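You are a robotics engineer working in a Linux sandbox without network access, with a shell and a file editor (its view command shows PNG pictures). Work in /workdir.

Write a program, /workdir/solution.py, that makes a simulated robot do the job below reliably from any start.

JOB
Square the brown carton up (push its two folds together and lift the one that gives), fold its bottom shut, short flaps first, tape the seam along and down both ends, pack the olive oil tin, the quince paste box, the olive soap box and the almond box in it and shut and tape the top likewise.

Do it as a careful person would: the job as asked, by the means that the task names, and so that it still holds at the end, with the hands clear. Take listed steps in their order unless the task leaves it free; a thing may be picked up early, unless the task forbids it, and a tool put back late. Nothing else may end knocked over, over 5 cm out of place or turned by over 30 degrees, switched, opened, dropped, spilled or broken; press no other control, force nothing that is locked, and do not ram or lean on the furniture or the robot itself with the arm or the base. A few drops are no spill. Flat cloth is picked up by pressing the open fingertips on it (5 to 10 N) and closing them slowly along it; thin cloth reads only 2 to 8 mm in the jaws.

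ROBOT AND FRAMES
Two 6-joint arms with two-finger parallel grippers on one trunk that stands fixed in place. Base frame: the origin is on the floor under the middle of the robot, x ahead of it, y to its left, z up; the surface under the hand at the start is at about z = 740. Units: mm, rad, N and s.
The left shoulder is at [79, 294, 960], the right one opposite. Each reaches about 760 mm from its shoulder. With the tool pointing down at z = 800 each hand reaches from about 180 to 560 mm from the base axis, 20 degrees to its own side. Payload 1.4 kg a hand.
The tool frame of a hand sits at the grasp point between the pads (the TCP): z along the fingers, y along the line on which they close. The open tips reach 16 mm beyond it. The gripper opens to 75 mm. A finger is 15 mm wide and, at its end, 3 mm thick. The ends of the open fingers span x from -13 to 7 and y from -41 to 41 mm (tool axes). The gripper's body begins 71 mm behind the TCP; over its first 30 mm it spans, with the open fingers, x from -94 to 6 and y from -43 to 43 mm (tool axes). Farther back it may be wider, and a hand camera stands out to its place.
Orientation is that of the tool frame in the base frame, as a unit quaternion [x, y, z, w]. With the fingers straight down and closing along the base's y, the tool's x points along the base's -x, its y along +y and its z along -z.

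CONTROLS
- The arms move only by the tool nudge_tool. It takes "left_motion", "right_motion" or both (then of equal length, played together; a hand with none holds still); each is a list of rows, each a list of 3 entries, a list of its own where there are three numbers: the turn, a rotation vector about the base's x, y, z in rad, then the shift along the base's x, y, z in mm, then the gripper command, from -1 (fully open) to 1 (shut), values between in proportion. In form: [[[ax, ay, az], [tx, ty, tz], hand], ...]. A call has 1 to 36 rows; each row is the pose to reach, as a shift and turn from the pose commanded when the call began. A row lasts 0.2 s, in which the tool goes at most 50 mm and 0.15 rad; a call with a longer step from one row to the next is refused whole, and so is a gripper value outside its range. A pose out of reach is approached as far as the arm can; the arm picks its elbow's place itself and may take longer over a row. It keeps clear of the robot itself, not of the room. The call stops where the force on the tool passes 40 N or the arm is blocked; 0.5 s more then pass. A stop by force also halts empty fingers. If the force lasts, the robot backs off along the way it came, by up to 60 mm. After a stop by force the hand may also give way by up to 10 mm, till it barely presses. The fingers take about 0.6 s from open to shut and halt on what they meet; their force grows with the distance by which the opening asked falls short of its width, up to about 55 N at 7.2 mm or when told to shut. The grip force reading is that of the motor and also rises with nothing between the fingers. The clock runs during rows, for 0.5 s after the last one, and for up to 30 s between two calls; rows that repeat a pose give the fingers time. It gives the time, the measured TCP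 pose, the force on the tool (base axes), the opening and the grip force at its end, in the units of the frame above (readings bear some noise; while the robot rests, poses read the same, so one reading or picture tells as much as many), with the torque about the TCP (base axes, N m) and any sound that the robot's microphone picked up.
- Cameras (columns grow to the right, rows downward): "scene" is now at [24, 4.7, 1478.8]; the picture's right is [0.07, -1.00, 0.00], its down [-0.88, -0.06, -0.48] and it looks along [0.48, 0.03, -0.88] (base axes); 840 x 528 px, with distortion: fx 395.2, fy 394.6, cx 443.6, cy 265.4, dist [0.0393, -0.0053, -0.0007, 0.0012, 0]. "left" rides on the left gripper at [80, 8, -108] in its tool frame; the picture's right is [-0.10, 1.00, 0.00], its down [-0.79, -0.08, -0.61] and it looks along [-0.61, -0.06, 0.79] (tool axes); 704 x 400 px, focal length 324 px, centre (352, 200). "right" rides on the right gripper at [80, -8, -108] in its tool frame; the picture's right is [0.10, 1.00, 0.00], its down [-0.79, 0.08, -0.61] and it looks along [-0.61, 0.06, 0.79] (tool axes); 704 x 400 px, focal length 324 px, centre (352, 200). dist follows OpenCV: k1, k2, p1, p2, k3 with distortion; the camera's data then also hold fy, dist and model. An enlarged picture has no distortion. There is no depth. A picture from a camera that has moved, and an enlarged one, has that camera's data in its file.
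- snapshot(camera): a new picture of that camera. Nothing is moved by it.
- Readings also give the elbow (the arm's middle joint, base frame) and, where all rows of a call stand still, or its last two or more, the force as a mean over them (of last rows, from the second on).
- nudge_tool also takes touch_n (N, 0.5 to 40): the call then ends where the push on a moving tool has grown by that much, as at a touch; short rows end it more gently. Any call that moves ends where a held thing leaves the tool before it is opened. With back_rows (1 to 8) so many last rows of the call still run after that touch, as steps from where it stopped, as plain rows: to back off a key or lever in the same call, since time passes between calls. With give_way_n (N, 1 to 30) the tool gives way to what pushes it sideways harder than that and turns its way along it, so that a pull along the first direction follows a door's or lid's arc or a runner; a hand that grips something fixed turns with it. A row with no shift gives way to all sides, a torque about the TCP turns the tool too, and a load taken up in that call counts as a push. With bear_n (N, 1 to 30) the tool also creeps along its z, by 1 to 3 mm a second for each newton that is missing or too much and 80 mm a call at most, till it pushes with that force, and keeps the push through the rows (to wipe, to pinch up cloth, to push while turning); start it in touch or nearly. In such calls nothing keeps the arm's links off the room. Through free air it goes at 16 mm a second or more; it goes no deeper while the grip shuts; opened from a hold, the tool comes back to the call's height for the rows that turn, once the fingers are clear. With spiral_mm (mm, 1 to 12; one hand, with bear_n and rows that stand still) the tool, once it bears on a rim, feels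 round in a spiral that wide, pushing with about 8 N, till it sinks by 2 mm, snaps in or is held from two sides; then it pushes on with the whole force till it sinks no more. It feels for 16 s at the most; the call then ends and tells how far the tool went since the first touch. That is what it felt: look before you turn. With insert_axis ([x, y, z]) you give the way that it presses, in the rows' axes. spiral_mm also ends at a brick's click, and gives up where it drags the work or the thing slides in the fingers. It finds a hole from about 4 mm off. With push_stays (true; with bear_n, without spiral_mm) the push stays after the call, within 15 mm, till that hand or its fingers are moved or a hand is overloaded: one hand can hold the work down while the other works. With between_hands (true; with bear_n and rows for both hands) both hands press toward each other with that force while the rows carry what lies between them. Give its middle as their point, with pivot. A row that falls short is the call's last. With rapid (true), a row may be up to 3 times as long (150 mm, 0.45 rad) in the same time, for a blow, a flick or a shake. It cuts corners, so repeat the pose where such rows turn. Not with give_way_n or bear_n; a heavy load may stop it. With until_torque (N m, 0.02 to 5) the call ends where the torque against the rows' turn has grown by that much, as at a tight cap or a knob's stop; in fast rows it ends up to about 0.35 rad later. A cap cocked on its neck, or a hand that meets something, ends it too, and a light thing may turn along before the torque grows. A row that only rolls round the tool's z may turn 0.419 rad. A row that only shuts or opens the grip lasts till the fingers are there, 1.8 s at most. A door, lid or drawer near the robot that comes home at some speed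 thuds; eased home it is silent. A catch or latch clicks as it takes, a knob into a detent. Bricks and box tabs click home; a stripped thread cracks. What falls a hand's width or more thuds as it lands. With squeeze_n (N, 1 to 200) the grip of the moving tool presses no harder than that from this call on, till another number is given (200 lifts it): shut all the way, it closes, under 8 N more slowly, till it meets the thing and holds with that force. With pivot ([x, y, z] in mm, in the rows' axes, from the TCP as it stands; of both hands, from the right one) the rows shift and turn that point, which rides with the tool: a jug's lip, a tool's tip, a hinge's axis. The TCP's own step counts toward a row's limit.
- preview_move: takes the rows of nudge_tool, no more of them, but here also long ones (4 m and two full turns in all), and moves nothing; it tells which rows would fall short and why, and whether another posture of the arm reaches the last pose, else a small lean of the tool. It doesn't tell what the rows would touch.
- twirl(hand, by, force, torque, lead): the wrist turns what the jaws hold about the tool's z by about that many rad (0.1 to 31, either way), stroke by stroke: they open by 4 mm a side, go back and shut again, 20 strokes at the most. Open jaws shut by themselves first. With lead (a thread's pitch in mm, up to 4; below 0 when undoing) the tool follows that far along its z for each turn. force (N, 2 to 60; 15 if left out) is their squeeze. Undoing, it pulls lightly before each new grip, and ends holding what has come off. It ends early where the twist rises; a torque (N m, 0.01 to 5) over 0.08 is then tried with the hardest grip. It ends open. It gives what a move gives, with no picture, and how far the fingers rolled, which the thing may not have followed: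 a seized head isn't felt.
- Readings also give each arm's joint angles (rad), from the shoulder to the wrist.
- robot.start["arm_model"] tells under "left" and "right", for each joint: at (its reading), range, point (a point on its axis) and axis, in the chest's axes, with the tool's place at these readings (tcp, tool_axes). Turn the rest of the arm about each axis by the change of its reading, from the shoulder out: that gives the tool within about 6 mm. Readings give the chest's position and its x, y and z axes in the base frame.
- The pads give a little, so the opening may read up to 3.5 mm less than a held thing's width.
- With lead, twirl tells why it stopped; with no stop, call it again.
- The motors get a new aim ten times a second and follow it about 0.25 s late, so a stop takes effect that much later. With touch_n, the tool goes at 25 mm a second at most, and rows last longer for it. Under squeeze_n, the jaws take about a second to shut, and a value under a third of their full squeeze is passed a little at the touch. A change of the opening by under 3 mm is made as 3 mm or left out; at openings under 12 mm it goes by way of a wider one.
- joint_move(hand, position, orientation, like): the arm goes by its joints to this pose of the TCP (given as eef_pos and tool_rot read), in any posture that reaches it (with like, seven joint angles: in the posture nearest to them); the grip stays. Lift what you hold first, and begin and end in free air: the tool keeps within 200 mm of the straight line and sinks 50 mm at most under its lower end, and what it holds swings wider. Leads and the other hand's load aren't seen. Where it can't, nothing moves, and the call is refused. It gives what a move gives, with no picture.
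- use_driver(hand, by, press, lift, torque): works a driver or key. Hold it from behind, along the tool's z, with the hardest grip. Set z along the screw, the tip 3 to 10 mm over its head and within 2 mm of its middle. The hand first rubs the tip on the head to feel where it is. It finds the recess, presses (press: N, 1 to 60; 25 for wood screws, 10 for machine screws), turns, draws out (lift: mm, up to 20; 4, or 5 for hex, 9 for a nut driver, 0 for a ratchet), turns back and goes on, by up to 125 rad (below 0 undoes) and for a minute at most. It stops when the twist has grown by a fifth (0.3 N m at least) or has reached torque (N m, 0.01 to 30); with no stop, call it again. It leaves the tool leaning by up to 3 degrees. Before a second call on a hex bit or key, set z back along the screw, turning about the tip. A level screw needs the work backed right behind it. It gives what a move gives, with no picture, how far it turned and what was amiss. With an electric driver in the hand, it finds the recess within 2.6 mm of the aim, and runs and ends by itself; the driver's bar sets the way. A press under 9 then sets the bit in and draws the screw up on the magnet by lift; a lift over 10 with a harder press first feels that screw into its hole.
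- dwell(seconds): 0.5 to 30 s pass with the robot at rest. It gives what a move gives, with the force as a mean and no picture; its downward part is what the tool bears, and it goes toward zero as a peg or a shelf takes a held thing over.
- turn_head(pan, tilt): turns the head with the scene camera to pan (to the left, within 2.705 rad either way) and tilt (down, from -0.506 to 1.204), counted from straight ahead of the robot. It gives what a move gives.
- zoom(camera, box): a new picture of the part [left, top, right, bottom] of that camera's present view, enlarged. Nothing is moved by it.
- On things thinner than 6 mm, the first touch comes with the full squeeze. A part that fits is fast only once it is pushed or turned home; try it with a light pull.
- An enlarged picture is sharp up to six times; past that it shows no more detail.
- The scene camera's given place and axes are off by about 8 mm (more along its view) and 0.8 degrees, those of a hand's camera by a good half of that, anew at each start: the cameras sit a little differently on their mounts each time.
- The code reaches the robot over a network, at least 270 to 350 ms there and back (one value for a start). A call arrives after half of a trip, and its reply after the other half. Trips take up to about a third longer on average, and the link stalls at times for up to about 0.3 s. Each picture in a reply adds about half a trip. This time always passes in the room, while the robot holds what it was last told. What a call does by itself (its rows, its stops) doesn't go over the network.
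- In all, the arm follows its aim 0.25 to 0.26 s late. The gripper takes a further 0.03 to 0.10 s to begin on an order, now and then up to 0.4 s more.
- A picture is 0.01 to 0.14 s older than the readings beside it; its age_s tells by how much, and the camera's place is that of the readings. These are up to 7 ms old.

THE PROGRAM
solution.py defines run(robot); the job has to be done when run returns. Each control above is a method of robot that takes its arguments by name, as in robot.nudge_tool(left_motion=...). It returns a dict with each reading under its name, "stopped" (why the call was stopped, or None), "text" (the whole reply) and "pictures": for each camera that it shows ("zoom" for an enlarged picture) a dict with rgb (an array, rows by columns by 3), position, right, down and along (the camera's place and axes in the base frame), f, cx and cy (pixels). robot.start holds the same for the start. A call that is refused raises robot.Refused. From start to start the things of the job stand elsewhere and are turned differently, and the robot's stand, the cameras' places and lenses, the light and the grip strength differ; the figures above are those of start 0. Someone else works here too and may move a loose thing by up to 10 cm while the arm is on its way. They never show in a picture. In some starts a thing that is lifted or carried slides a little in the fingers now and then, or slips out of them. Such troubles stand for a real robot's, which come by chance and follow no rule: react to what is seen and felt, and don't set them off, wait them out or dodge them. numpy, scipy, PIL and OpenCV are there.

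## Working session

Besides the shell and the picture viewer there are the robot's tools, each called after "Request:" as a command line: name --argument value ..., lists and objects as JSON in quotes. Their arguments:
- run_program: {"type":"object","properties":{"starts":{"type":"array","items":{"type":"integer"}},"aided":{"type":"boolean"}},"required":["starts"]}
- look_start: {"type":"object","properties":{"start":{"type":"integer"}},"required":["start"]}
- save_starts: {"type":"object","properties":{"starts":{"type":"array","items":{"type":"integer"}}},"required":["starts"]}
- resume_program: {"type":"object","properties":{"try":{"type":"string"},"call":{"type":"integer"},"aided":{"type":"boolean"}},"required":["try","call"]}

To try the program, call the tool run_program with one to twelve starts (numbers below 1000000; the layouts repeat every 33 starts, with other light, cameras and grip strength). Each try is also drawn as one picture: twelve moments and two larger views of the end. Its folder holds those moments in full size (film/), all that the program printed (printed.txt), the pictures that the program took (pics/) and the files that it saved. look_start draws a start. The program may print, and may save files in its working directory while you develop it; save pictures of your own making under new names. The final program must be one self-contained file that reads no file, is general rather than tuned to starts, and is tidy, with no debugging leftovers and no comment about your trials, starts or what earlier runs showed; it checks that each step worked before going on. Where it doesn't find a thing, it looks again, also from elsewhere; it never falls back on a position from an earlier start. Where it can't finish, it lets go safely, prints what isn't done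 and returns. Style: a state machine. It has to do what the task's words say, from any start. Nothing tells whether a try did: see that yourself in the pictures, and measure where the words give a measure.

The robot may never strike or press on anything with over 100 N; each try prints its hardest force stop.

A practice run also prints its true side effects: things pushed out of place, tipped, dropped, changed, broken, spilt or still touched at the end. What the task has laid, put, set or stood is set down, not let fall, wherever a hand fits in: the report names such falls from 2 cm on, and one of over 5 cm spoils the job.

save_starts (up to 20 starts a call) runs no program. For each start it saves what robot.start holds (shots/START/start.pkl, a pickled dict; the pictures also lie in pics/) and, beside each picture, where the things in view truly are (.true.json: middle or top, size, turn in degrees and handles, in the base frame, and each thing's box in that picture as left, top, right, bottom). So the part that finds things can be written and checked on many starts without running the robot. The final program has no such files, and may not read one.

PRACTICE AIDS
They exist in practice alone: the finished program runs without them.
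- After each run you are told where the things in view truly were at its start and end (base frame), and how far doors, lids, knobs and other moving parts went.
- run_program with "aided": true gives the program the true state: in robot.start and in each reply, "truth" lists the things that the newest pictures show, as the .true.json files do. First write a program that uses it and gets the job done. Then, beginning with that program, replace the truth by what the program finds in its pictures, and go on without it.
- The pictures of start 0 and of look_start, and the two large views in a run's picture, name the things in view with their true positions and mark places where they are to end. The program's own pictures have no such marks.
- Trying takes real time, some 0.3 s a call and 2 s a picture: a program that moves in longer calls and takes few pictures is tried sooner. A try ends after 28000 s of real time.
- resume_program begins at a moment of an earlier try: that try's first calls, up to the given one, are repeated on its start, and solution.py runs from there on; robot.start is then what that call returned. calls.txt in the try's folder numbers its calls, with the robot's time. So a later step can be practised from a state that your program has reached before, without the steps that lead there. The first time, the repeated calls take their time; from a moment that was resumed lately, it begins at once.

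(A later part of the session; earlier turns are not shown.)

```bash
cd /workdir && cat src/f_moves.py
```

```text
# ---------------------------------------------------------------------------------------------- moving the goods

GRIP_DEPTH = 17.0
GRIP_TILT = 7.0
GOODS_SQUEEZE = 20


def grasp_pose(place, z):
    """The left hand with its fingertips at a height, closing across the place's x axis."""
    point = place.at(0, 0, z)
    heading = outward('left', point)
    return tips_at(point, upright('left', point, aim(heading + wrap(place.yaw - heading, 180), GRIP_TILT), spare=3))


def take(arms, good, place):
    """Takes a good from above, beginning over it, and lifts it."""
    z = TABLE + good.height - GRIP_DEPTH
    arms.move({'left': grasp_pose(place, z + 32)}, speed=100, hold=1)
    arms.move({'left': grasp_pose(place, z).moved(arms.lag('left'))}, speed=60, hold=1)
    arms.grip({'left': SHUT}, hold=5, squeeze=GOODS_SQUEEZE)
    check_held(arms, good)
    arms.move({'left': grasp_pose(place, z + 62)}, speed=100, hold=1)
    check_held(arms, good)


def check_held(arms, good):
    if abs(arms.gap('left') - good.width + 1) > 5:
        raise Trouble(f'the {good.name} is not between the fingers')


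def put_down(arms, good, place):
    z = TABLE + good.height - GRIP_DEPTH
    arms.travel({'left': grasp_pose(place, z + 62)}, lambda points: TABLE + good.height + 40, speed=150)
    check_held(arms, good)
    lag = arms.lag('left')
    arms.move({'left': [grasp_pose(place, z + rise).moved(lag) for rise in (10, -10)]}, speed=60, hold=1)
    arms.move({'left': grasp_pose(place, z).moved(lag * (1, 1, 0)).opened(OPEN)}, hold=3, squeeze_n=200)
    arms.move({'left': grasp_pose(place, z + 70)}, speed=100)


def drag_pose(hand, point):
    """The shut hand with its fingertips at a point. The left one has its camera to the side, to reach far."""
    R = aim(outward(hand, point), 0) @ rot_z(70 if hand == 'left' else 0)
    return tips_at(point, upright(hand, point, R, 25, 12), SHUT)


def drag(arms, tracks, force):
    """Presses the fingertips on a thing, beginning over it, and draws each hand along its track of points."""
    def poses(index, up=0.0, firm=0.0, pull=0.0):
        result = {}
        for hand, track in tracks.items():
            point, way = track[index] + Z * up, track[index] - track[index - 1]
            load = force * min(1, 560 / norm(point - SHOULDER[hand])) * (pull * way / max(norm(way), 1) - firm * Z)
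            result[hand] = loaded(hand, drag_pose(hand, point), (load, point))
        return result

    arms.move(poses(0, 18), speed=100, hold=1)
    arms.move({hand: [poses(0, -3)[hand].moved(arms.lag(hand)), poses(0, 0, 0.5)[hand]] for hand in tracks}, speed=60)
    arms.move(poses(0, 0, 1), speed=60, hold=1)
    ends = {hand: arms.pose(hand).tips + track[-1] - track[0] for hand, track in tracks.items()}
    path = [poses(index, 0, 1, 0.4) for index in range(1, len(next(iter(tracks.values()))))]
    arms.move({hand: [step[hand] for step in path] for hand in tracks}, speed=70, hold=1)
    for _ in range(2):
        short = {hand: (end - arms.pose(hand).tips) * (1, 1, 0) for hand, end in ends.items()}
        if max(map(norm, short.values())) > 5:
            arms.move({hand: arms.told[hand].moved(np.clip(short[hand], -25, 25)) for hand in tracks}, speed=50, hold=1)
    arms.move({hand: [poses(-1, up)[hand] for up in (0, 75)] for hand in tracks}, speed=100)


# Each good goes into the near (-1) or the far (1) row of the carton, onto a floor of this height.
STOWAGE = {TIN: (-1, 747), QUINCE: (1, 747), SOAP: (-1, 747 + TIN.height), ALMOND: (1, 747 + QUINCE.height)}


def stow_pose(good, carton, x, y, floor, lean=0.0):
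    point = carton.at(x, y, floor + good.height - GRIP_DEPTH)
    R = carton.R @ rot_y(-lean) @ aim(-90, GRIP_TILT)
    return tips_at(point, R if lean else upright('left', point, R))


def stow(arms, good, carton):
    """Brings the held good over the flaps and sets it down inside the carton."""
    row, floor = STOWAGE[good]
    x, lean = (42, 16.6) if row > 0 else (-35, -11)

    def pose(x, z, y=-24, lean=0.0):
        return stow_pose(good, carton, x, y, z, lean)

    start = carton.local(arms.told['left'].tips)
    arms.travel({'left': pose(np.clip(start[0], -100, 20), 930, max(start[1], 230))}, lambda points: TABLE + 80)
    arms.move({'left': [pose(0, 935, 100), pose(0, 935, -10)]}, speed=120, hold=1)
    check_held(arms, good)
    arms.move({'left': [pose(0, 880, -10), pose(0, 845, -15)]}, speed=100, hold=1)
    lag = arms.lag('left')
    down = [pose(10 * row, 830, lean=lean / 2), pose(x, max(802, floor + 22), lean=lean)]
    arms.move({'left': [p.moved(lag) for p in down]}, speed=60, hold=1)
    down = [pose(x, floor + 8, lean=lean), pose(x - 2 * row, floor - 8, lean=lean)]
    arms.move({'left': [p.moved(lag) for p in down]}, speed=40, hold=1)
    arms.move({'left': pose(x - 4 * row, floor + 4, lean=lean).opened(good.width + 9)}, hold=3, squeeze_n=200)
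    arms.move({'left': [pose(x - 8 * row, floor + 30, lean=lean * 0.9), pose(10 * row, max(floor + 50, 835), lean=lean / 3),
                        pose(0, 870, -10), pose(0, 925, -10), pose(0, 925, 200)]}, speed=100)


# ---------------------------------------------------------------------------------------------- opening the carton

class Squaring:
    """Opens the lying carton. Its place is that of the lower long wall, and the opening is 0 while it is flat."""

    def __init__(self, arms, carton, opening):
        self.arms, self.carton, self.opening, self.left = arms, carton, opening, carton.R @ Y
        self.folds = {'left': carton.at(0, 111, TABLE), 'right': carton.at(0, -261, TABLE)}
        self.hinge = carton.at(0, -114, TABLE + 4)

    def at_fold(self, hand, off=0.0, up=0.0, push=0.0, lift=0.0, lean=-40):
        """The shut hand at its fold on the table."""
        out = self.left * SIDE[hand]
        return pressing(hand, self.folds[hand] + out * off + Z * up, aim(self.carton.yaw, 0, lean * (hand == 'left')),
                        Z * lift - out * push, SHUT)

    def brace(self, force, lean=-40):
        return self.at_fold('left', push=force, lift=-3, lean=lean)

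    def bend(self, angle, firm=1, off=0):
        """The right hand at the raised fold."""
        R = aim(self.carton.yaw, ramp(angle, [30, 100], [0, 31.5]), -ramp(angle, [60, 120], [0, 28.6]))
        out, on = Z * sin(angle) - self.left * cos(angle), Z * cos(angle) + self.left * sin(angle)
        point = self.hinge + out * 152 + R[:, 2] * ramp(angle, [20, 90], [10, 16]) - R[:, 1] * (8 + off)
        force = on * ramp(angle, [90, 115], [1.5, 2.5]) - out * ramp(angle, [20, 50, 90, 115, 140], [10, 5, 3, 5, 3])
        return pressing('right', point, R, force * firm, SHUT)

    def beside(self, hand, up):
        return self.bend(self.opening, 0, 22).moved(Z * up) if hand == 'right' and self.opening else self.at_fold(hand, 14, up)

    def hover(self):
        return {hand: self.beside(hand, 75) for hand in SIDE}

    def run(self):
        self.arms.move({hand: self.beside(hand, 20) for hand in SIDE}, speed=100, hold=1)
        self.arms.move({hand: self.beside(hand, -9).moved(self.arms.lag(hand)) for hand in SIDE}, speed=50, hold=1)
        for hand in SIDE:
            self.folds[hand][2] = self.arms.pose(hand).tips[2]
        if not self.opening:
            self.lift_fold()
        self.bend_over()

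    def lift_fold(self):
        """Pushes the folds together and lifts the right one."""
        arms = self.arms
        arms.move({'left': self.brace(3), 'right': self.at_fold('right', push=3, lift=-1)}, speed=40, hold=1)
        arms.move({'left': self.brace(24), 'right': self.at_fold('right', push=24)}, speed=60, hold=1)
        self.hinge = self.carton.at(0, self.carton.local(arms.pose('right').tips)[1] + 144, TABLE + 4)
        arms.move({'right': self.at_fold('right', up=35, push=24, lift=2)}, speed=30, hold=1)
        arms.move({'left': self.brace(10), 'right': self.bend(22)}, speed=60)

    def bend_over(self):
        """Bends the walls past square, so that they stay open."""
        arms = self.arms
        for brace, angles, speed in (((5, -40), (30, 40, 50), 60), ((2, -63), (60, 70, 80, 90), 80), ((2, -63), (100, 110, 122), 80)):
            if path := [self.bend(angle) for angle in angles if angle > self.opening]:
                arms.move({'left': self.brace(*brace), 'right': path}, speed=speed)
        arms.move({'left': [arms.told['left'].moved(self.left * out + Z * up) for out, up in ((8, 25), (30, 60), (170, 100))]})
        arms.move({'right': [self.bend(angle) for angle in np.linspace(122, 142, 5)]}, speed=60, hold=2)
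        arms.move({'right': [self.bend(angle, 0) for angle in np.linspace(130, 70, 6)] + [self.bend(70, 0, 30)]}, speed=80)


def end_flap_pose(hand, carton, opening, back=0.0, up=0.0, tilt=70):
    """A hand before its short flap at the near end of the lying carton, as level as it can be."""
    point = carton.at(-99 - back, 111.5 * SIDE[hand] - 64 * cos(opening) / sin(opening), TABLE + 64 + up)
    point[0] = max(point[0], 337)
    while tilt > 50 and margin(hand, tips_at(point, aim(carton.yaw, tilt))) < 2.5:
        tilt -= 1
    return tips_at(point, aim(carton.yaw, tilt), 45)


def stand_up(arms, carton, opening, goal):
    """Takes the lying carton by its near short flaps and tips it onto its far end."""
    arms.move({hand: [end_flap_pose(hand, carton, opening, back, up) for back, up in ((55, 65), (45, 10), (0, 0))]
               for hand in SIDE}, speed=100, hold=1)
    arms.grip(dict.fromkeys(SIDE, SHUT), squeeze=8)
    check_pinched(arms, SIDE)
    first, last = carton.shifted(116, 0), goal.shifted(-90, -5)

    def pose(hand, tipped, tilt, lift=-2.0):
        edge = first.toward(last, min(tipped / 55, 1))
        point = edge.at(0, 0, TABLE + lift) + edge.R @ rot_y(tipped) @ vec(-218, 111.5 * SIDE[hand], 68)
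        return tips_at(point, aim(edge.yaw, tilt))

    level = {hand: np.degrees(np.arccos(-arms.told[hand].R[2, 2])) for hand in SIDE}
    arms.move({hand: [pose(hand, tipped, level[hand] - tipped, ramp(tipped, [0, 10, 45, 55], [5, 15, 15, -2]))
                      for tipped in np.linspace(0, 55, 8)] for hand in SIDE}, speed=100, turn=23, hold=1)
    for hand in SIDE:
        arms.move({hand: [arms.told[hand].opened(20)] * 3 + [pose(hand, 55, 52), pose(hand, 55, 52).opened(SHUT)]}, hold=4)
    arms.move({hand: [pose(hand, tipped, 107 - tipped) for tipped in np.linspace(55, 90, 5)] for hand in SIDE},
              speed=80, hold=1)
    arms.grip(dict.fromkeys(SIDE, 45))
    arms.move({hand: [Pose(arms.told[hand].p + goal.R @ shift, aim(goal.yaw, tilt))
                      for shift, tilt in (((-25, 0, 70), 32), ((-40, 70 * side, 75), 40))] for hand, side in SIDE.items()},
              speed=80)


def check_pinched(arms, hands):
    if not all(1.2 < arms.gap(hand) < 9 for hand in hands):
        raise Trouble('the fingers missed a flap')


# ---------------------------------------------------------------------------------------------- moving the carton

def clamp_pose(hand, carton, x, z, gap=0.0, force=0.0, lift=0.0, back=0.0):
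    """The shut hand at its end wall of the carton, or a gap off it and drawn back."""
    side, k = SIDE[hand], ramp(carton.yaw, [15, 53], [0, 1])
    if hand == 'left':
        R, away = aim(-80 - 40 * k, 60), vec(0, 0.2, 0.7)
    else:
        R, away = aim(55 - 25 * k - 0.15 * k * back, 60, 17 * k - 0.1 * k * back), vec(-0.8 * k, 0.2 * k - 0.2, 0.8 - 0.35 * k)
    R = carton.R @ R
    pose = Pose(carton.at(*(vec(x, side * (HALF_LONG + gap), z) + away * back)) - R @ (-6, 0, TIP), R, SHUT)
    return loaded(hand, pose, (carton.R @ (0, -side * force, lift), pose.tips))


class Clamp:
    """Holds the carton between the fingertips of both hands, by its end walls."""

    def __init__(self, arms, x, z, force):
        self.arms, self.x, self.z, self.force = arms, x, z, force
        self.lags = dict.fromkeys(SIDE, np.zeros(3))

    def pose(self, hand, carton, up=0.0, **options):
        return clamp_pose(hand, carton, self.x, self.z + up, **options).moved(self.lags[hand])

    def hover(self, carton):
        return {hand: self.pose(hand, carton, gap=25, back=90) for hand in SIDE}

    def close(self, carton):
        self.arms.move({hand: [self.pose(hand, carton, gap=18, back=15), self.pose(hand, carton, gap=10)]
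                        for hand in SIDE}, speed=100, hold=1)
        self.lags = {hand: self.arms.lag(hand) for hand in SIDE}
        self.arms.move({hand: [self.pose(hand, carton), self.pose(hand, carton, force=self.force)] for hand in SIDE},
                       speed=60, hold=1)
        self.check()

    def tips(self):
        return [pose.p + pose.R @ (-6, 0, TIP) for pose in map(self.arms.pose, SIDE)]

    def check(self):
        left, right = self.tips()
        if not 190 < norm(left - right) < 260:
            raise Trouble('the carton is not between the hands')

    def felt(self):
        left, right = self.tips()
        return np.append((left + right)[:2] / 2, bearing(left - right))

    def open(self, carton, up=0.0):
        self.arms.move({hand: [self.pose(hand, carton, up), self.pose(hand, carton, up, gap=20),
                               self.pose(hand, carton, up, gap=25, back=90)] for hand in SIDE}, speed=80)

    def slide(self, start, goal):
        """Moves the carton, and makes up for what the soft arms fall short by."""
        self.close(start)
        first, lead, done = self.felt(), np.zeros(3), 0.0

        def pose(hand, share):
            carton = start.toward(goal, share)
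            twist = -carton.R @ X * SIDE[hand] * HALF_LONG * np.radians(lead[2])
            return self.pose(hand, carton, 12, force=self.force, lift=1).moved(np.append(lead[:2], 0) + twist)

        for share in (0.35, 0.7, 1, 1, 1):
            self.arms.move({hand: [pose(hand, s) for s in np.linspace(done, share, 3)] for hand in SIDE},
                           speed=60, turn=17, hold=1)
            self.check()
            short, done = first + (np.array(goal) - start) * share - self.felt(), share
            if share == 1 and norm(short[:2]) < 4 and abs(short[2]) < 1.5:
                break
            lead = np.clip(lead + short * (0.8, 0.8, 1.2), (-35, -35, -17), (35, 35, 17))
        self.arms.move({hand: self.pose(hand, goal, -4, force=self.force) for hand in SIDE}, speed=60, hold=1)
        self.open(goal)

    def tumble(self, start, goal, high, end):
        """Lifts the carton by its near side, so that it swings over between the fingertips, and sets it down."""
        self.close(start)
        self.arms.move({hand: [self.pose(hand, start.toward(goal, share), (high - self.z) * share, force=self.force, lift=0.5)
                               for share in (0.25, 0.5, 0.75, 1)] for hand in SIDE}, speed=60, turn=23, hold=2)
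        self.check()
        self.arms.move({hand: self.pose(hand, goal, end - 8 - self.z, force=self.force) for hand in SIDE}, speed=50, hold=1)
        self.open(goal, end - self.z)


# ---------------------------------------------------------------------------------------------- folding

class Top:
    """Poses over the upper end of the standing carton, in its axes and from the height of its long hinges."""

    def __init__(self, carton, z):
        self.carton, self.z = carton, z

    def at(self, x, y, z):
        return self.carton.at(x, y, self.z + z)

    def press(self, hand, point, R, force=(0, 0, 0), gap=SHUT):
        return pressing(hand, self.at(*point), self.carton.R @ R, self.carton.R @ force, gap)

    @staticmethod
    def on_flap(hinge, inward, angle, radius, off=0.0):
        """A point on a flap's outer face, or off it, and the direction out of that face."""
        out = Z * sin(angle) - inward * cos(angle)
        return hinge + (Z * cos(angle) + inward * sin(angle)) * radius + out * (4 + off), out

    def short_flap(self, hand, angle, force=0.0, off=0.0, radius=None):
        inward = -Y * SIDE[hand]
        point, out = self.on_flap(-112 * inward - 3.5 * Z, inward, angle, radius or ramp(angle, [90, 150], [56, 46]), off)
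        heading = -90 if hand == 'left' else ramp(angle, [0, 90], [55, 65])
        return self.press(hand, point, aim(heading, ramp(angle, [0, 45, 90, 150], [52, 43, 32, 18])), -out * force)

    def fork(self, hand, angle, force=0.0, off=0.0, up=0.0, gap=40):
        """The open hand astride its short flap, with the pad of the outer finger on it."""
        inward, R = -Y * SIDE[hand], aim(0, 15, -32 * SIDE[hand])
        point, out = self.on_flap(-112 * inward - 3.5 * Z - 4 * SIDE[hand] * X, inward, angle, 56, off - 2)
        return self.press(hand, point + Z * up - R[:, 1] * SIDE[hand] * gap / 2, R, -out * force, gap)

    def pinch(self, angle, gap, down=0.0, brace=0.0, back=0.0):
        """The left hand with the far flap between its fingers."""
        point, _ = self.on_flap(vec(77, 85 + back, 0), -X, angle, 34, -4)
        return self.press('left', point, rot_y(-angle) @ aim(-90, 76), (-brace, -0.08 * down, -down), gap)

    def towing(self, angle, gap, back=0.0):
        """The left hand at a long flap: over the near one while it is upright, else at the far one's end."""
        if angle:
            return self.pinch(angle, gap, back=back)
        return self.press('left', (-77, 0.3 * back, 45 + back), aim(-90, 25), gap=gap)

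    def prod(self, y, z, force=0.0):
        """The right hand over the right short flap."""
        return self.press('right', (-20, y, z), aim(80, 55), -Z * force)

    def near_flap(self, angle, force=0.0, off=0.0, y=55, radius=48, down=0.0):
        point, out = self.on_flap(vec(-77, y, 0), X, angle, radius, off)
        return self.press('right', point, aim(0, ramp(angle, [0, 90], [55, 48])), -out * force - Z * down)

    def astride(self, z=4.0, down=15.5, brace=0.0, y=40, gap=32):
        """The left hand with a finger on each long flap."""
        return self.press('left', (0, y, z), aim(-90, 30), (0, -brace, -down), gap)

    def beside_seam(self, z=4.0, down=13.0, brace=0.0, x=24, y=10, heading=-146, tilt=60):
        """The shut left hand on the far flap, out of the tape gun's way."""
        return self.press('left', (x, y, z), aim(heading, tilt), (0, -brace, -down))


def tow(arms, top, angle, goal):
    """Draws the upright carton to a place by a flap, and makes up for what the soft arm falls short by."""
    start = top.carton
    arms.move({'left': top.towing(angle, 36)}, speed=80, hold=1)
    arms.grip({'left': SHUT}, hold=4)
    check_pinched(arms, ['left'])
    first = arms.pose('left')
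    last = Pose(goal.at(*start.local(first.p)), goal.R @ start.R.T @ first.R)
    arms.move({'left': [Top(start.toward(goal, share), top.z).towing(angle, SHUT) for share in np.linspace(0.2, 1, 5)]},
              speed=70, turn=20, hold=1)
    for _ in range(2):
        now, told = arms.pose('left'), arms.told['left']
        short, turn = (last.p - now.p) * (1, 1, 0), np.degrees(rotvec(last.R @ now.R.T)[2])
        if norm(short) > 4 or abs(turn) > 1.5:
            arms.move({'left': Pose(told.p + np.clip(short, -25, 25), rot_z(np.clip(turn, -8, 8)) @ told.R)},
                      speed=50, turn=15, hold=1)
    there = Top(goal, top.z)
    arms.move({'left': there.towing(angle, 36)}, hold=3)
    arms.move({'left': there.towing(angle, 36, back=65)}, speed=100)


def start_short(arms, top):
    """Bends the short flaps half in with the pads. On the smooth fingertips the open sleeve would slip and collapse."""
    arms.move({hand: top.fork(hand, 0, off=10) for hand in SIDE}, speed=80, hold=1)
    arms.move({hand: [top.fork(hand, angle, min(angle / 2, 6.5)) for angle in np.linspace(0, 70, 8)] for hand in SIDE},
              speed=80, hold=2)
    arms.move({hand: [top.fork(hand, 35), top.fork(hand, 15, off=10), top.fork(hand, 0, off=25, up=45)] for hand in SIDE},
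              speed=100)


def fold_short(arms, top, limits):
    """Folds the short flaps in, beyond shut, so that they stay down."""
    def pose(hand, angle, firm):
        angle = min(angle, limits[hand])
        return top.short_flap(hand, angle, firm * ramp(angle, [0, 15, 50, 90, 150], [0, 6, 5, 4, 6]))

    most = max(limits.values())
    arms.move({hand: [pose(hand, angle, 1) for angle in np.linspace(0, most, 12)] for hand in SIDE}, speed=80, hold=15)
    arms.move({hand: [pose(hand, angle, 0) for angle in np.linspace(most, 90, 4)] + [top.short_flap(hand, 70, 0, 70, 30)]
               for hand in SIDE}, speed=100)


def fold_long(arms, top):
    """Rolls the far flap down with the left hand and pushes the near one over with the right, creasing both."""
    arms.move({'left': top.pinch(0, 50), 'right': top.prod(-62, 20)}, speed=80, hold=1)
    arms.grip({'left': SHUT}, hold=4, squeeze=40)
    check_pinched(arms, ['left'])
    arms.move({'left': top.pinch(0, SHUT, 7), 'right': top.prod(-62, -12, 2)}, speed=80, hold=1)
    arms.move({'left': [top.pinch(angle, SHUT, 7) for angle in np.linspace(12, 84, 7)] + [top.pinch(84, SHUT, 8)]},
              speed=80, turn=29, hold=1)
    arms.move({'right': [top.prod(-70, 60), top.near_flap(0, 0, 0, -60, 140), top.near_flap(0, 0, 50, -20, 130),
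                         top.near_flap(0, 0, 35, 20, 70), top.near_flap(0, 0, 25)]}, hold=1)
    stages = ((0, 0, 0), (5, 4, 3), (10, 8, 7), (15, 12, 10), (20, 15, 10), (35, 11, 7), (50, 8, 5), (65, 6, 3))
    arms.move({'left': [top.pinch(84, SHUT, 8, brace) for _, _, brace in stages],
               'right': [top.near_flap(angle, force) for angle, force, _ in stages]}, speed=60, hold=10)
    arms.move({'left': [top.pinch(angle, SHUT, down) for angle, down in ((84, 6), (60, 4), (46, 1))],
               'right': top.near_flap(65, down=6)}, speed=100, hold=1)
    arms.move({'left': top.pinch(46, 30)}, hold=3, squeeze_n=200)
    arms.move({'left': top.pinch(46, 30, back=60), 'right': top.near_flap(90, y=40, down=10)}, hold=8)
    arms.move({'right': [top.near_flap(90), top.near_flap(60, off=5), top.near_flap(45, off=55)]}, speed=100)


# ---------------------------------------------------------------------------------------------- taping

GUN_GRIP, GUN_GRIP_AXES = vec(180, 38, 6), rot_y(-15) @ rot_z(180)
GUN_WEIGHT, GUN_MIDDLE = 4.3, vec(130, 45, 0)


class TapeGun:
    """The tape gun in the right hand."""

    def __init__(self, arms):
        self.arms, self.grip = arms, GUN_GRIP

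    def pose(self, roller, G, force=np.zeros(3), carried=1.0):
        pose = Pose(roller + G @ self.grip, G @ GUN_GRIP_AXES)
        return loaded('right', pose, (force, roller), (Z * GUN_WEIGHT * carried, roller + G @ GUN_MIDDLE))

    def felt(self):
        """The roller's place and the gun's axes by the arm's readings."""
        pose = self.arms.pose('right')
        G = pose.R @ GUN_GRIP_AXES.T
        return pose.p - G @ self.grip, G

    def correct(self, roller):
        """Takes in where the roller truly is."""
        felt, G = self.felt()
        self.grip = self.grip - G.T @ (roller - felt)

    def at_handle(self, place, up=0.0, twist=None):
        """The hand at the handle of the lying gun."""
        roller, G = lying_gun(place)
        skew, tilt = twist or self.twist(place)
        return Pose(roller + G @ self.grip + Z * (up + tilt / 4), rot_z(skew) @ G @ rot_x(tilt) @ GUN_GRIP_AXES)

    def twist(self, place):
        """By how much the hand must be askew to the handle, and tilted about it, for the arm to get there."""
        twists = sorted(product(range(0, 46, 3), range(0, 37, 3)), key=lambda twist: twist[0] + 1.5 * twist[1])
        return next((twist for twist in twists
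                     if all(margin('right', self.at_handle(place, up, twist)) > 3 for up in (0, 60))), (0, 36))

    def over_handle(self, place):
        return self.at_handle(place, 80).opened(OPEN - 0.6 * self.twist(place)[1])

    def lying(self, place, up, carried=1.0):
        pose = self.at_handle(place, up)
        return loaded('right', pose, (Z * GUN_WEIGHT * carried, pose.p + lying_gun(place)[1] @ (GUN_MIDDLE - self.grip)))

    def take(self, place):
        self.arms.move({'right': self.at_handle(place, 30)}, speed=100, hold=1)
        self.arms.move({'right': self.at_handle(place).moved(self.arms.lag('right'))}, speed=60, hold=1)
        self.arms.grip({'right': SHUT}, hold=4)
        self.check()
        self.arms.move({'right': self.lying(place, 100)}, speed=100, hold=1)
        self.check()

    def held(self):
        return self.arms.told['right'].gap == SHUT and 17 < self.arms.gap('right') < 34

    def check(self):
        if not self.held():
            raise Trouble('the tape gun is not between the fingers')

    def berth(self, home):
        """The place near `home`, swung round the roll as little as need be, at which the arm can lay the gun."""
        nearer = home.shifted(0, -min(2 * self.twist(home)[1], 22))
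        for swing in range(0, 50, 2):
            place = nearer.shifted(100, -55, swing).shifted(-100, 55)
            if self.twist(place)[0] == 0:
                break
        return place

    def lay(self, place, home):
        """Lays the gun down, and swings its handle back toward where it was."""
        arms, tilt = self.arms, self.twist(place)[1]
        arms.move({'right': [self.lying(place, tilt + 10), self.lying(place, tilt - 6, 0)]}, speed=80, hold=1)
        arms.move({'right': self.at_handle(place).opened(42)}, speed=40, hold=2)
        arms.grip({'right': OPEN - 0.6 * tilt}, hold=2)
        if place.yaw - home.yaw > 14:
            swung = place.shifted(100, -55, home.yaw - place.yaw).shifted(-100, 55)
            arms.move({'right': [self.at_handle(place, 6), self.at_handle(swung.shifted(0, -18), 6)]}, speed=50, hold=1)
            place = swung
        arms.move({'right': [self.at_handle(place, 15), self.at_handle(place, 90)]}, speed=100)


class Taping:
    """Lays a strip over the carton. The roller hops round the edges, since under a push it would shoot past them."""

    ON_TOP, ON_WALL = 17.0, 127.5

    def __init__(self, gun, top):
        self.gun, self.arms, self.top = gun, gun.arms, top
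        self.heard = gun.arms.heard.copy()

    def at(self, y, z, slope, push=0.0, up=0.0):
        """The roller in the plane of the seam, and the handle at a slope."""
        R = self.top.carton.R
        return self.gun.pose(self.top.at(-2, y, z), R @ rot_x(slope) @ np.roll(np.eye(3), 1, 0), R @ vec(0, push, up))

    def roller(self):
        return self.top.carton.local(self.gun.felt()[0]) - Z * self.top.z

    def since(self, sound):
        return self.arms.heard[sound] - self.heard[sound]

    def move(self, *poses, **left):
        self.arms.move({'right': poses, **left}, speed=50, hold=1)

    def settle(self, y, z, slope):
        """Takes the free roller to a point, and tells by how much the command had to lead it."""
        lead = np.zeros(3)
        for _ in range(3):
            self.move(self.at(y, z, slope).moved(lead))
            short = vec(-2, y, z) - self.roller()
            if norm(short) < 5:
                break
            lead += self.top.carton.R @ np.clip(0.8 * short, -12, 12)
        return lead

    def up_right_end(self):
        at, wall = self.at, -self.ON_WALL
        self.arms.move({'right': at(-150, -50, 88)}, speed=80)
        lead = self.settle(wall - 11, -58, 88)
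        self.move(at(wall, -60, 88).moved(lead), at(wall, -60, 88, 5).moved(lead), left=self.top.astride(brace=2))
        self.move(at(wall, -18, 88, 5, 1.5).moved(lead))
        _, touch, z = self.roller()
        if touch > wall + 30 or not self.since('rip'):
            raise Trouble('the tape did not take on the right end')
        self.move(at(wall, -20 - z, 88, 4.5, 1.5).moved(lead))
        self.move(at(wall - 4, -18 - z, 88).moved(lead), at(wall - 4, 36, 86), left=self.top.astride())
        for y in (touch + 21, touch + 32):
            lead = self.settle(y, 33, 84)
            self.move(at(y, 15, 82, 0.6, -6).moved(lead))
            if self.roller()[2] > self.ON_TOP - 12:
                return self.move(at(-65, 14, 80, 1, -9))
        raise Trouble('the roller did not get onto the flaps')

    def along_seam(self, eye):
        """Rolls on while the left hand makes way. The height of the roller tells how far it is from the eye."""
        at, top = self.at, self.top
        self.arms.move({'right': at(-65, 14, 80, 1, -11),
                        'left': [top.astride(down=0), top.astride(20, 0, y=85), top.astride(40, 0, y=115), top.beside_seam(45, 0, 0, 90, 70, -140),
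                                 top.beside_seam(45, 0, 0, 100, 30, -148, 62)]}, speed=120, hold=1)
        self.move(at(10, 14, 60, 1.5, -11), at(70, 14, 46, 2, -11))
        felt = self.gun.felt()[0]
        self.gun.correct(felt + (eye - felt) / (eye - felt)[2] * np.clip(self.ON_TOP - self.roller()[2], -12, 12))
        self.arms.move({'left': [top.beside_seam(35, 0, x=40), top.beside_seam(10, 0), top.beside_seam()]}, speed=100, hold=1)
        self.move(at(95, 15, 40, 1, -7), at(110, 15, 38, 1, -5), at(122, 14, 35, 0, -2))

    def down_left_end(self):
        """Tells whether the strip was whole until the blade cut it."""
        at, top, wall = self.at, self.top, self.ON_WALL
        self.move(at(wall + 14, 12, 34))
        lead = self.settle(wall + 10, -9, 34)
        self.move(at(wall, -9, 34).moved(lead), at(wall, -9, 34, -5.5).moved(lead), left=top.beside_seam(brace=-2))
        self.move(at(wall, -50, 35, -5.5, -1.5).moved(lead))
        whole = not self.since('snap')
        for slope in (40, 48, 56, 64):
            self.move(at(wall, -62, slope, -5.5).moved(lead))
            if self.since('snap'):
                break
        self.move(at(150, -58, slope), left=top.beside_seam())
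        self.arms.move({'left': [top.beside_seam(down=0), top.beside_seam(50, 0, x=90)]}, speed=100)
        self.arms.move({'right': [at(165, 40, 70), at(100, 100, 80), at(-100, 100, 85)]}, speed=120)
        return whole
```

```bash
cd /workdir && cat src/g_job.py
```

```text
# ---------------------------------------------------------------------------------------------- the job

class End(NamedTuple):
    """An end of the carton while it is up, and how the carton is handled then."""
    name: str
    hinge: float
    short_limits: dict
    folding: Place
    taping: Place


BOTTOM = End('bottom', 916.5, {'left': 152, 'right': 152}, Place(470, -80, 6), Place(430, -72, 53))
TOP = End('top', 843.0, {'left': 152, 'right': 108}, Place(474, -80, 4), Place(452, -72, 52))
TUMBLING = Place(460, -40, 10)
FLAPS_UP, SHORT_BENT = (0, 0, 0, 0), (0, 0, 30, 30)
SHORT_IN, LONG_IN, TAPED = (0, 0, 90, 90), (47, 47, 90, 90), (90, 90, 90, 90)


class Job:
    """The state machine. Each state looks, checks what was done before, acts, and names the next state."""

    VISITS = {'clear': 20, 'fetch': 9, 'pack': 30, 'tape': 12, 'turn_over': 8}

    def __init__(self, robot):
        self.arms, self.eyes = Arms(robot), Eyes(robot)
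        self.gun = TapeGun(self.arms)
        self.corner = self.work = self.parking = self.gun_place = self.gun_home = self.carton = self.doubted = None
        self.card, self.goods, self.shape, self.tries = [], {}, [FLAT], {}
        self.end, self.flaps, self.opening, self.far, self.whole = BOTTOM, FLAPS_UP, 0.0, 780.0, False

    def run(self):
        state, visits = 'survey', {}
        while state:
            key = state, self.end.name
            visits[key] = visits.get(key, 0) + 1
            if visits[key] > self.VISITS.get(state, 6):
                print(f'Not done: the job stopped at "{state}".')
                return
            try:
                state = self.step(state)
            except Trouble as trouble:
                print(f'{state}: {trouble}')
                self.let_go()
                state = 'lay_gun' if self.gun.held() else state
        print('Done.')

    def step(self, state):
        return getattr(self, state)()

    # ---- moving about

    def height(self, points):
        """How high a hand must keep at these points on its way."""
        heights = np.full(len(points), TABLE + 65)
        if self.carton:
            corners, local = np.concatenate(self.shape), self.carton.local(points)
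            over = np.all((local > corners.min(0) - 25) & (local < corners.max(0) + 25), axis=1, where=(True, True, False))
            heights[over] = max(corners[:, 2].max() + 25, TABLE + 65)
        return heights

    def go(self, goals, **options):
        self.arms.travel(goals, self.height, **options)

    def rest(self, *hands):
        goals = {hand: REST[hand] for hand in hands or SIDE if norm(self.arms.told[hand].p - REST[hand].p) > 1}
        if goals:
            self.go(goals)
        for hand in goals:
            self.arms.anchor(hand)

    def let_go(self):
        """Takes the load off, opens the fingers and draws the hands back. The tape gun stays in the hand."""
        arms = self.arms
        slack = {hand: arms.pose(hand).opened(min(arms.gap(hand) + 25, OPEN)) for hand in SIDE}
        if self.gun.held():
            slack['right'] = slack['right'].opened(SHUT)
        with suppress(Trouble):
            arms.move(slack, hold=3, squeeze_n=200)
            arms.move({hand: pose.moved(45 * Z - 30 * pose.R[:, 2]) for hand, pose in slack.items()}, speed=80)
        with suppress(Trouble):
            self.rest('left')
            self.rest('left' if self.gun.held() else 'right')

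    def approach(self, goals, solids, **options):
        """Takes the hands to a thing that was just seen. Tells whether it is still there."""
        before = self.eyes.last
        self.go(goals, **options)
        inner = before.mask(solids)
        bared = np.sum(inner * self.eyes.again().table * (1 - before.tinted(160, 214, 0.05)))
        corners = np.concatenate(solids)
        confirmed = np.shape(self.doubted) == corners.shape and np.abs(self.doubted - corners).max() < 6
        moved = bared > 6 * before.mm(corners[0]) * np.sqrt(inner.sum()) and not confirmed
        self.doubted = corners if moved else None
        return not moved

    # ---- looking

    def solids(self, but=None):
        things = {good: placed(place, [good.solid()]) for good, place in self.goods.items()}
        things['card'] = self.card
        if self.carton:
            things['carton'] = placed(self.carton, self.shape)
        if self.gun_place:
            things['gun'] = gun_solids(self.gun_place)
        return [solid for thing, solids in things.items() if thing != but for solid in solids]

    def hidden(self, view, but=None):
        """Where in a view a thing can't be: on another one, or off the table."""
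        near, left = self.corner
        overhang = 10 if but in GOODS else 90
        bench = block((near - overhang, left - 1350, TABLE), (near + 600, left + overhang / 2, TABLE + 50))
        return np.maximum(1 - view.mask([bench]), view.mask(self.solids(but), 3 * view.mm(bench[0])))

    def search(self, name, finder, least, around=None):
        """Runs a finder on a close view round some solids, then on whole views with the head turned about."""
        views = [lambda: self.eyes.close_up(np.concatenate(around), 50)] if around else []
        for look in views + [lambda pan=pan: self.eyes.view(pan) for pan in (0.0, -0.45, 0.45)]:
            grade, *found = finder(look())
            if grade > least:
                return found
        raise Trouble(f'the {name} is not to be seen')

    def see_flat(self):
        self.carton, = self.search('flat carton', lambda view: find_flat(view, self.hidden(view, 'carton')), 0.7,
                                   self.carton and placed(self.carton, [FLAT]))

    def see_gun(self):
        self.gun_place, = self.search('tape gun', lambda view: find_gun(view, self.hidden(view, 'gun')), 0.4,
                                      self.gun_place and gun_solids(self.gun_place))

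    def see_good(self, good, view=None):
        def finder(view):
            hidden = self.hidden(view, good)
            found = find_good(view, good, hidden, [self.goods[good].xy] if good in self.goods else [])
            return found if found[0] > 0.6 else find_good(view, good, hidden)

        grade, place = finder(view) if view else (0, None)
        if grade < 0.55:
            last = good in self.goods and placed(self.goods[good], [good.solid()])
            place, = self.search(good.name, finder, 0.5, last)
        self.goods[good] = place

    def see_goods(self, goods):
        view = self.eyes.view()
        for good in sorted(goods, key=(ALMOND, TIN, QUINCE, SOAP).index):
            self.see_good(good, view)

    def fit(self, view, shape, values=(), steps=()):
        starts = [(self.carton.x + x, self.carton.y + y, self.carton.yaw + yaw, *values)
                  for x in range(-100, 101, 50) for y in range(-100, 101, 50) for yaw in (-30, 0, 30)]
        return fit_carton(view, self.hidden(view, 'carton'), shape, starts, steps)

    def see_carton(self, shape, values=(), steps=()):
        """Finds the opened carton by the outline that shape(*values) gives it."""
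        self.rest()
        self.carton, values = self.search('carton', lambda view: self.fit(view, shape, values, steps), 0.6,
                                          placed(self.carton, shape(*values)))
        self.shape = shape(*values)
        return values

    def see_standing(self):
        self.see_carton(lambda: standing(self.end.hinge, self.flaps))
        return Top(self.carton, self.end.hinge)

    def on_its_side(self, otherwise):
        """Finds the carton, and tells whether its outline is that of one on its side or the other."""
        def finder(view):
            return max((*self.fit(view, lambda: shape)[:2], shape is ON_SIDE) for shape in (ON_SIDE, otherwise))

        self.rest()
        self.carton, lying = self.search('carton', finder, 0.6, placed(self.carton, ON_SIDE + otherwise))
        self.shape = ON_SIDE if lying else otherwise
        return lying

    def see_roller(self):
        roller, G = self.gun.felt()
        grade, place = find_roller(self.eyes.close_up(roller + np.concatenate([ROLL, ROLLER]) @ G.T, 50), roller, G)
        if grade < 0.6:
            raise Trouble('the tape gun does not sit right in the fingers')
        return place

    # ---- steps that several states share

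    def shift_good(self, shift):
        good, goal, carried = shift
        self.see_good(good)
        start = self.goods[good]
        if carried:
            if self.take_good(good):
                put_down(self.arms, good, goal)
                self.goods[good] = goal
        else:
            track = [start.toward(goal, share).at(0, 0, TABLE + good.height) for share in np.linspace(0, 1, 7)]
            if self.approach({'left': drag_pose('left', track[0] + 60 * Z)}, placed(start, [good.solid()])):
                drag(self.arms, {'left': track}, 8)
                self.goods[good] = goal

    def take_good(self, good):
        place = self.goods[good]
        there = self.approach({'left': grasp_pose(place, TABLE + good.height + 65).opened(OPEN)}, placed(place, [good.solid()]))
        if there:
            take(self.arms, good, place)
        return there

    def brought(self, goal, mm=16, degrees=7):
        """Tells whether the standing carton is at a place, and moves it there if it is not."""
        tries = self.tries.get(goal, 0)
        if self.carton.near(goal, mm + 3 * tries, degrees + tries):
            return True
        self.tries[goal] = tries + 1
        if self.end is TOP and self.carton.near(goal, 35, 12):
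            goal = self.carton.toward(goal, 1.6)
        body, top, clamp = placed(self.carton, self.shape[:1]), Top(self.carton, self.end.hinge), Clamp(self.arms, 0, 885, 8.5)
        if self.end is TOP and self.approach({'left': top.towing(self.flaps[1], 36, back=65)}, body):
            tow(self.arms, top, self.flaps[1], goal)
            self.carton = goal
        if self.end is BOTTOM and self.approach(clamp.hover(self.carton), body):
            clamp.slide(self.carton, goal)
            self.carton = goal
        return False

    # ---- the states

    def survey(self):
        self.rest()
        self.eyes.calibrate()
        view = self.eyes.view()
        self.corner = find_table(view)
        self.see_flat()
        self.card = find_card(view, view.mask(self.solids('card')))
        self.far = min([780] + [corners[:, 0].min() - 6 for corners in self.card])
        self.see_gun()
        self.gun_home = self.gun_place
        self.see_goods(GOODS)
        gun_side = np.concatenate(gun_solids(self.gun_place))[:, 1].max()
        self.work = Place(min(508, self.far - 128), max(np.clip(self.corner[1] - 440, -105, -60), gun_side + 285), 0)
        self.parking = Parking(self.corner, self.work, flat_patch(self.carton), [])
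        return 'clear'

    def clear(self):
        """Puts the goods aside."""
        self.rest()
        self.see_goods(self.goods)
        shift = self.parking.next_shift(self.goods)
        if shift is None:
            return 'fetch'
        self.shift_good(shift)
        return 'clear'

    def fetch(self):
        """Slides the flat carton between the hands."""
        self.rest()
        self.see_flat()
        start, goal = self.carton, self.work.shifted(0, -75)
        if start.near(goal, 18, 6):
            return 'square'
        route = flat_route(start, goal, self.far, np.concatenate(gun_solids(self.gun_place))[:, 1].max() + 15)
        across = rot_z(-(start.yaw + route[-1].yaw) / 2)[:2, 1] * 95
        spots = {hand: across * side for hand, side in SIDE.items()}
        if left_reach(start.shifted(*spots['left'])) > 690:
            spots, route = {'right': (0, 0)}, [place._replace(yaw=start.yaw) for place in route[:5]]
        tracks = {hand: [place.at(*spot, TABLE + 10) for place in [start] + route] for hand, spot in spots.items()}
        if self.approach({hand: drag_pose(hand, track[0] + 70 * Z) for hand, track in tracks.items()}, placed(start, [FLAT])):
            drag(self.arms, tracks, 7)
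            self.carton = route[-1]
        return 'fetch'

    def square(self):
        wall = self.carton.shifted(0, 0 if self.opening else 75)
        squaring = Squaring(self.arms, wall, self.opening)
        if not self.approach(squaring.hover(), placed(self.carton, self.shape)):
            return 'stand' if self.opening else 'fetch'
        squaring.run()
        self.carton, self.shape = wall.shifted(0, 15), sleeve(80)
        return 'stand'

    def stand(self):
        self.opening, = self.see_carton(sleeve, [80], [8])
        if self.opening < 12:
            self.carton, self.shape, self.opening = self.carton.shifted(0, -75), [FLAT], 0.0
            return 'fetch'
        if self.opening < 75:
            return 'square'
        if self.approach({hand: end_flap_pose(hand, self.carton, self.opening, 55, 125) for hand in SIDE},
                         placed(self.carton, self.shape)):
            stand_up(self.arms, self.carton, self.opening, BOTTOM.folding)
            self.carton, self.shape = BOTTOM.folding, standing(BOTTOM.hinge, FLAPS_UP)
            return 'start_short'
        return 'stand'

    def start_short(self):
        top = self.see_standing()
        if self.approach({hand: top.fork(hand, 0, off=20, up=40) for hand in SIDE}, placed(self.carton, self.shape[:1])):
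            start_short(self.arms, top)
            self.flaps = SHORT_BENT
            return 'fold_short'
        return 'start_short'

    def fold_short(self):
        top = self.see_standing()
        if (self.end is BOTTOM or self.brought(self.end.folding)) and self.approach(
                {hand: top.short_flap(hand, 0, off=30) for hand in SIDE}, placed(self.carton, self.shape[:1])):
            fold_short(self.arms, top, self.end.short_limits)
            self.flaps = SHORT_IN
            return 'fold_long'
        return 'fold_short'

    def fold_long(self):
        top = self.see_standing()
        if self.approach({'left': top.pinch(0, 50, back=65), 'right': top.prod(-62, 45)}, placed(self.carton, self.shape[:1])):
            fold_long(self.arms, top)
            self.flaps = LONG_IN
            return 'tape'
        return 'fold_long'

    def tape(self):
        top = self.see_standing()
        if not self.brought(self.end.taping, 20, 8):
            return 'tape'
        self.see_gun()
        if not self.approach({'right': self.gun.over_handle(self.gun_place)}, gun_solids(self.gun_place)[:1]):
            return 'tape'
        self.go({'left': top.astride(100, 0, gap=OPEN)})
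        self.arms.move({'left': [top.astride(z, down, gap=OPEN) for z, down in ((50, 0), (8, 6), (4, 14))]}, speed=80, hold=1)
        self.arms.move({'left': top.astride()}, hold=3)
        self.gun.take(self.gun_place)
        self.shape, self.gun_place, self.whole = standing(self.end.hinge, TAPED), None, False
        taping = Taping(self.gun, top)
        self.go({'right': taping.at(-175, 50, 80)}, turn=29)
        self.arms.move({'right': taping.at(-150, 30, 86)}, hold=2)
        self.gun.correct(self.see_roller())
        taping.up_right_end()
        taping.along_seam(self.eyes.last.eye)
        self.whole, self.flaps = taping.down_left_end(), TAPED
        return 'lay_gun'

    def lay_gun(self):
        self.gun.grip = GUN_GRIP
        berth = self.gun.berth(self.gun_home)
        self.go({'right': self.gun.lying(berth, 100)}, turn=29)
        self.gun.lay(berth, self.gun_home)
        self.gun_place = self.gun_home
        return 'check_tape'

    def check_tape(self):
        self.flaps = TAPED if self.see_carton(lambda angle: standing(self.end.hinge, (angle, angle, 90, 90)), [70], [12]) > 72 else LONG_IN
        if not (self.whole and self.flaps == TAPED and tape_holds(self.eyes.last, self.carton, self.end.hinge)):
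            return 'tape'
        return 'turn_over' if self.end is BOTTOM else None

    def turn_over(self):
        if self.on_its_side(standing(BOTTOM.hinge, TAPED)):
            return 'turn_upright'
        clamp, goal = Clamp(self.arms, -50, 860, 12), TUMBLING.shifted(-40, 0)
        if self.brought(TUMBLING, 30, 12) and self.approach(clamp.hover(self.carton), placed(self.carton, self.shape[:1])):
            clamp.tumble(self.carton, goal.shifted(47, 0), 950, 870)
            self.carton, self.shape = goal, ON_SIDE
        return 'turn_over'

    def turn_upright(self):
        clamp, goal, upright_shape = Clamp(self.arms, -35, 803, 11), Place(440, -10, 4), standing(TOP.hinge, FLAPS_UP)
        if self.on_its_side(upright_shape):
            if self.approach(clamp.hover(self.carton), placed(self.carton, self.shape)):
                clamp.tumble(self.carton, goal.shifted(20, 0), 878, 830)
                self.carton, self.shape = goal, upright_shape
            return 'turn_upright'
        self.end, self.flaps = TOP, FLAPS_UP
        patch = Patch(*PACKING, HALF_WIDE, HALF_LONG + 5)
        self.parking = Parking(self.corner, None, patch, [patch])
        return 'pack'

    def pack(self):
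        self.see_standing()
        if not self.goods:
            return 'fold_short'
        if self.brought(PACKING, 14, 6):
            self.see_goods(self.goods)
            shift = self.parking.next_shift(self.goods)
            good = next(good for good in GOODS if good in self.goods)
            if shift:
                self.shift_good(shift)
            else:
                self.see_good(good)
                if self.take_good(good):
                    stow(self.arms, good, self.carton)
                    del self.goods[good]
        return 'pack'


def run(robot):
    Job(robot).run()
```

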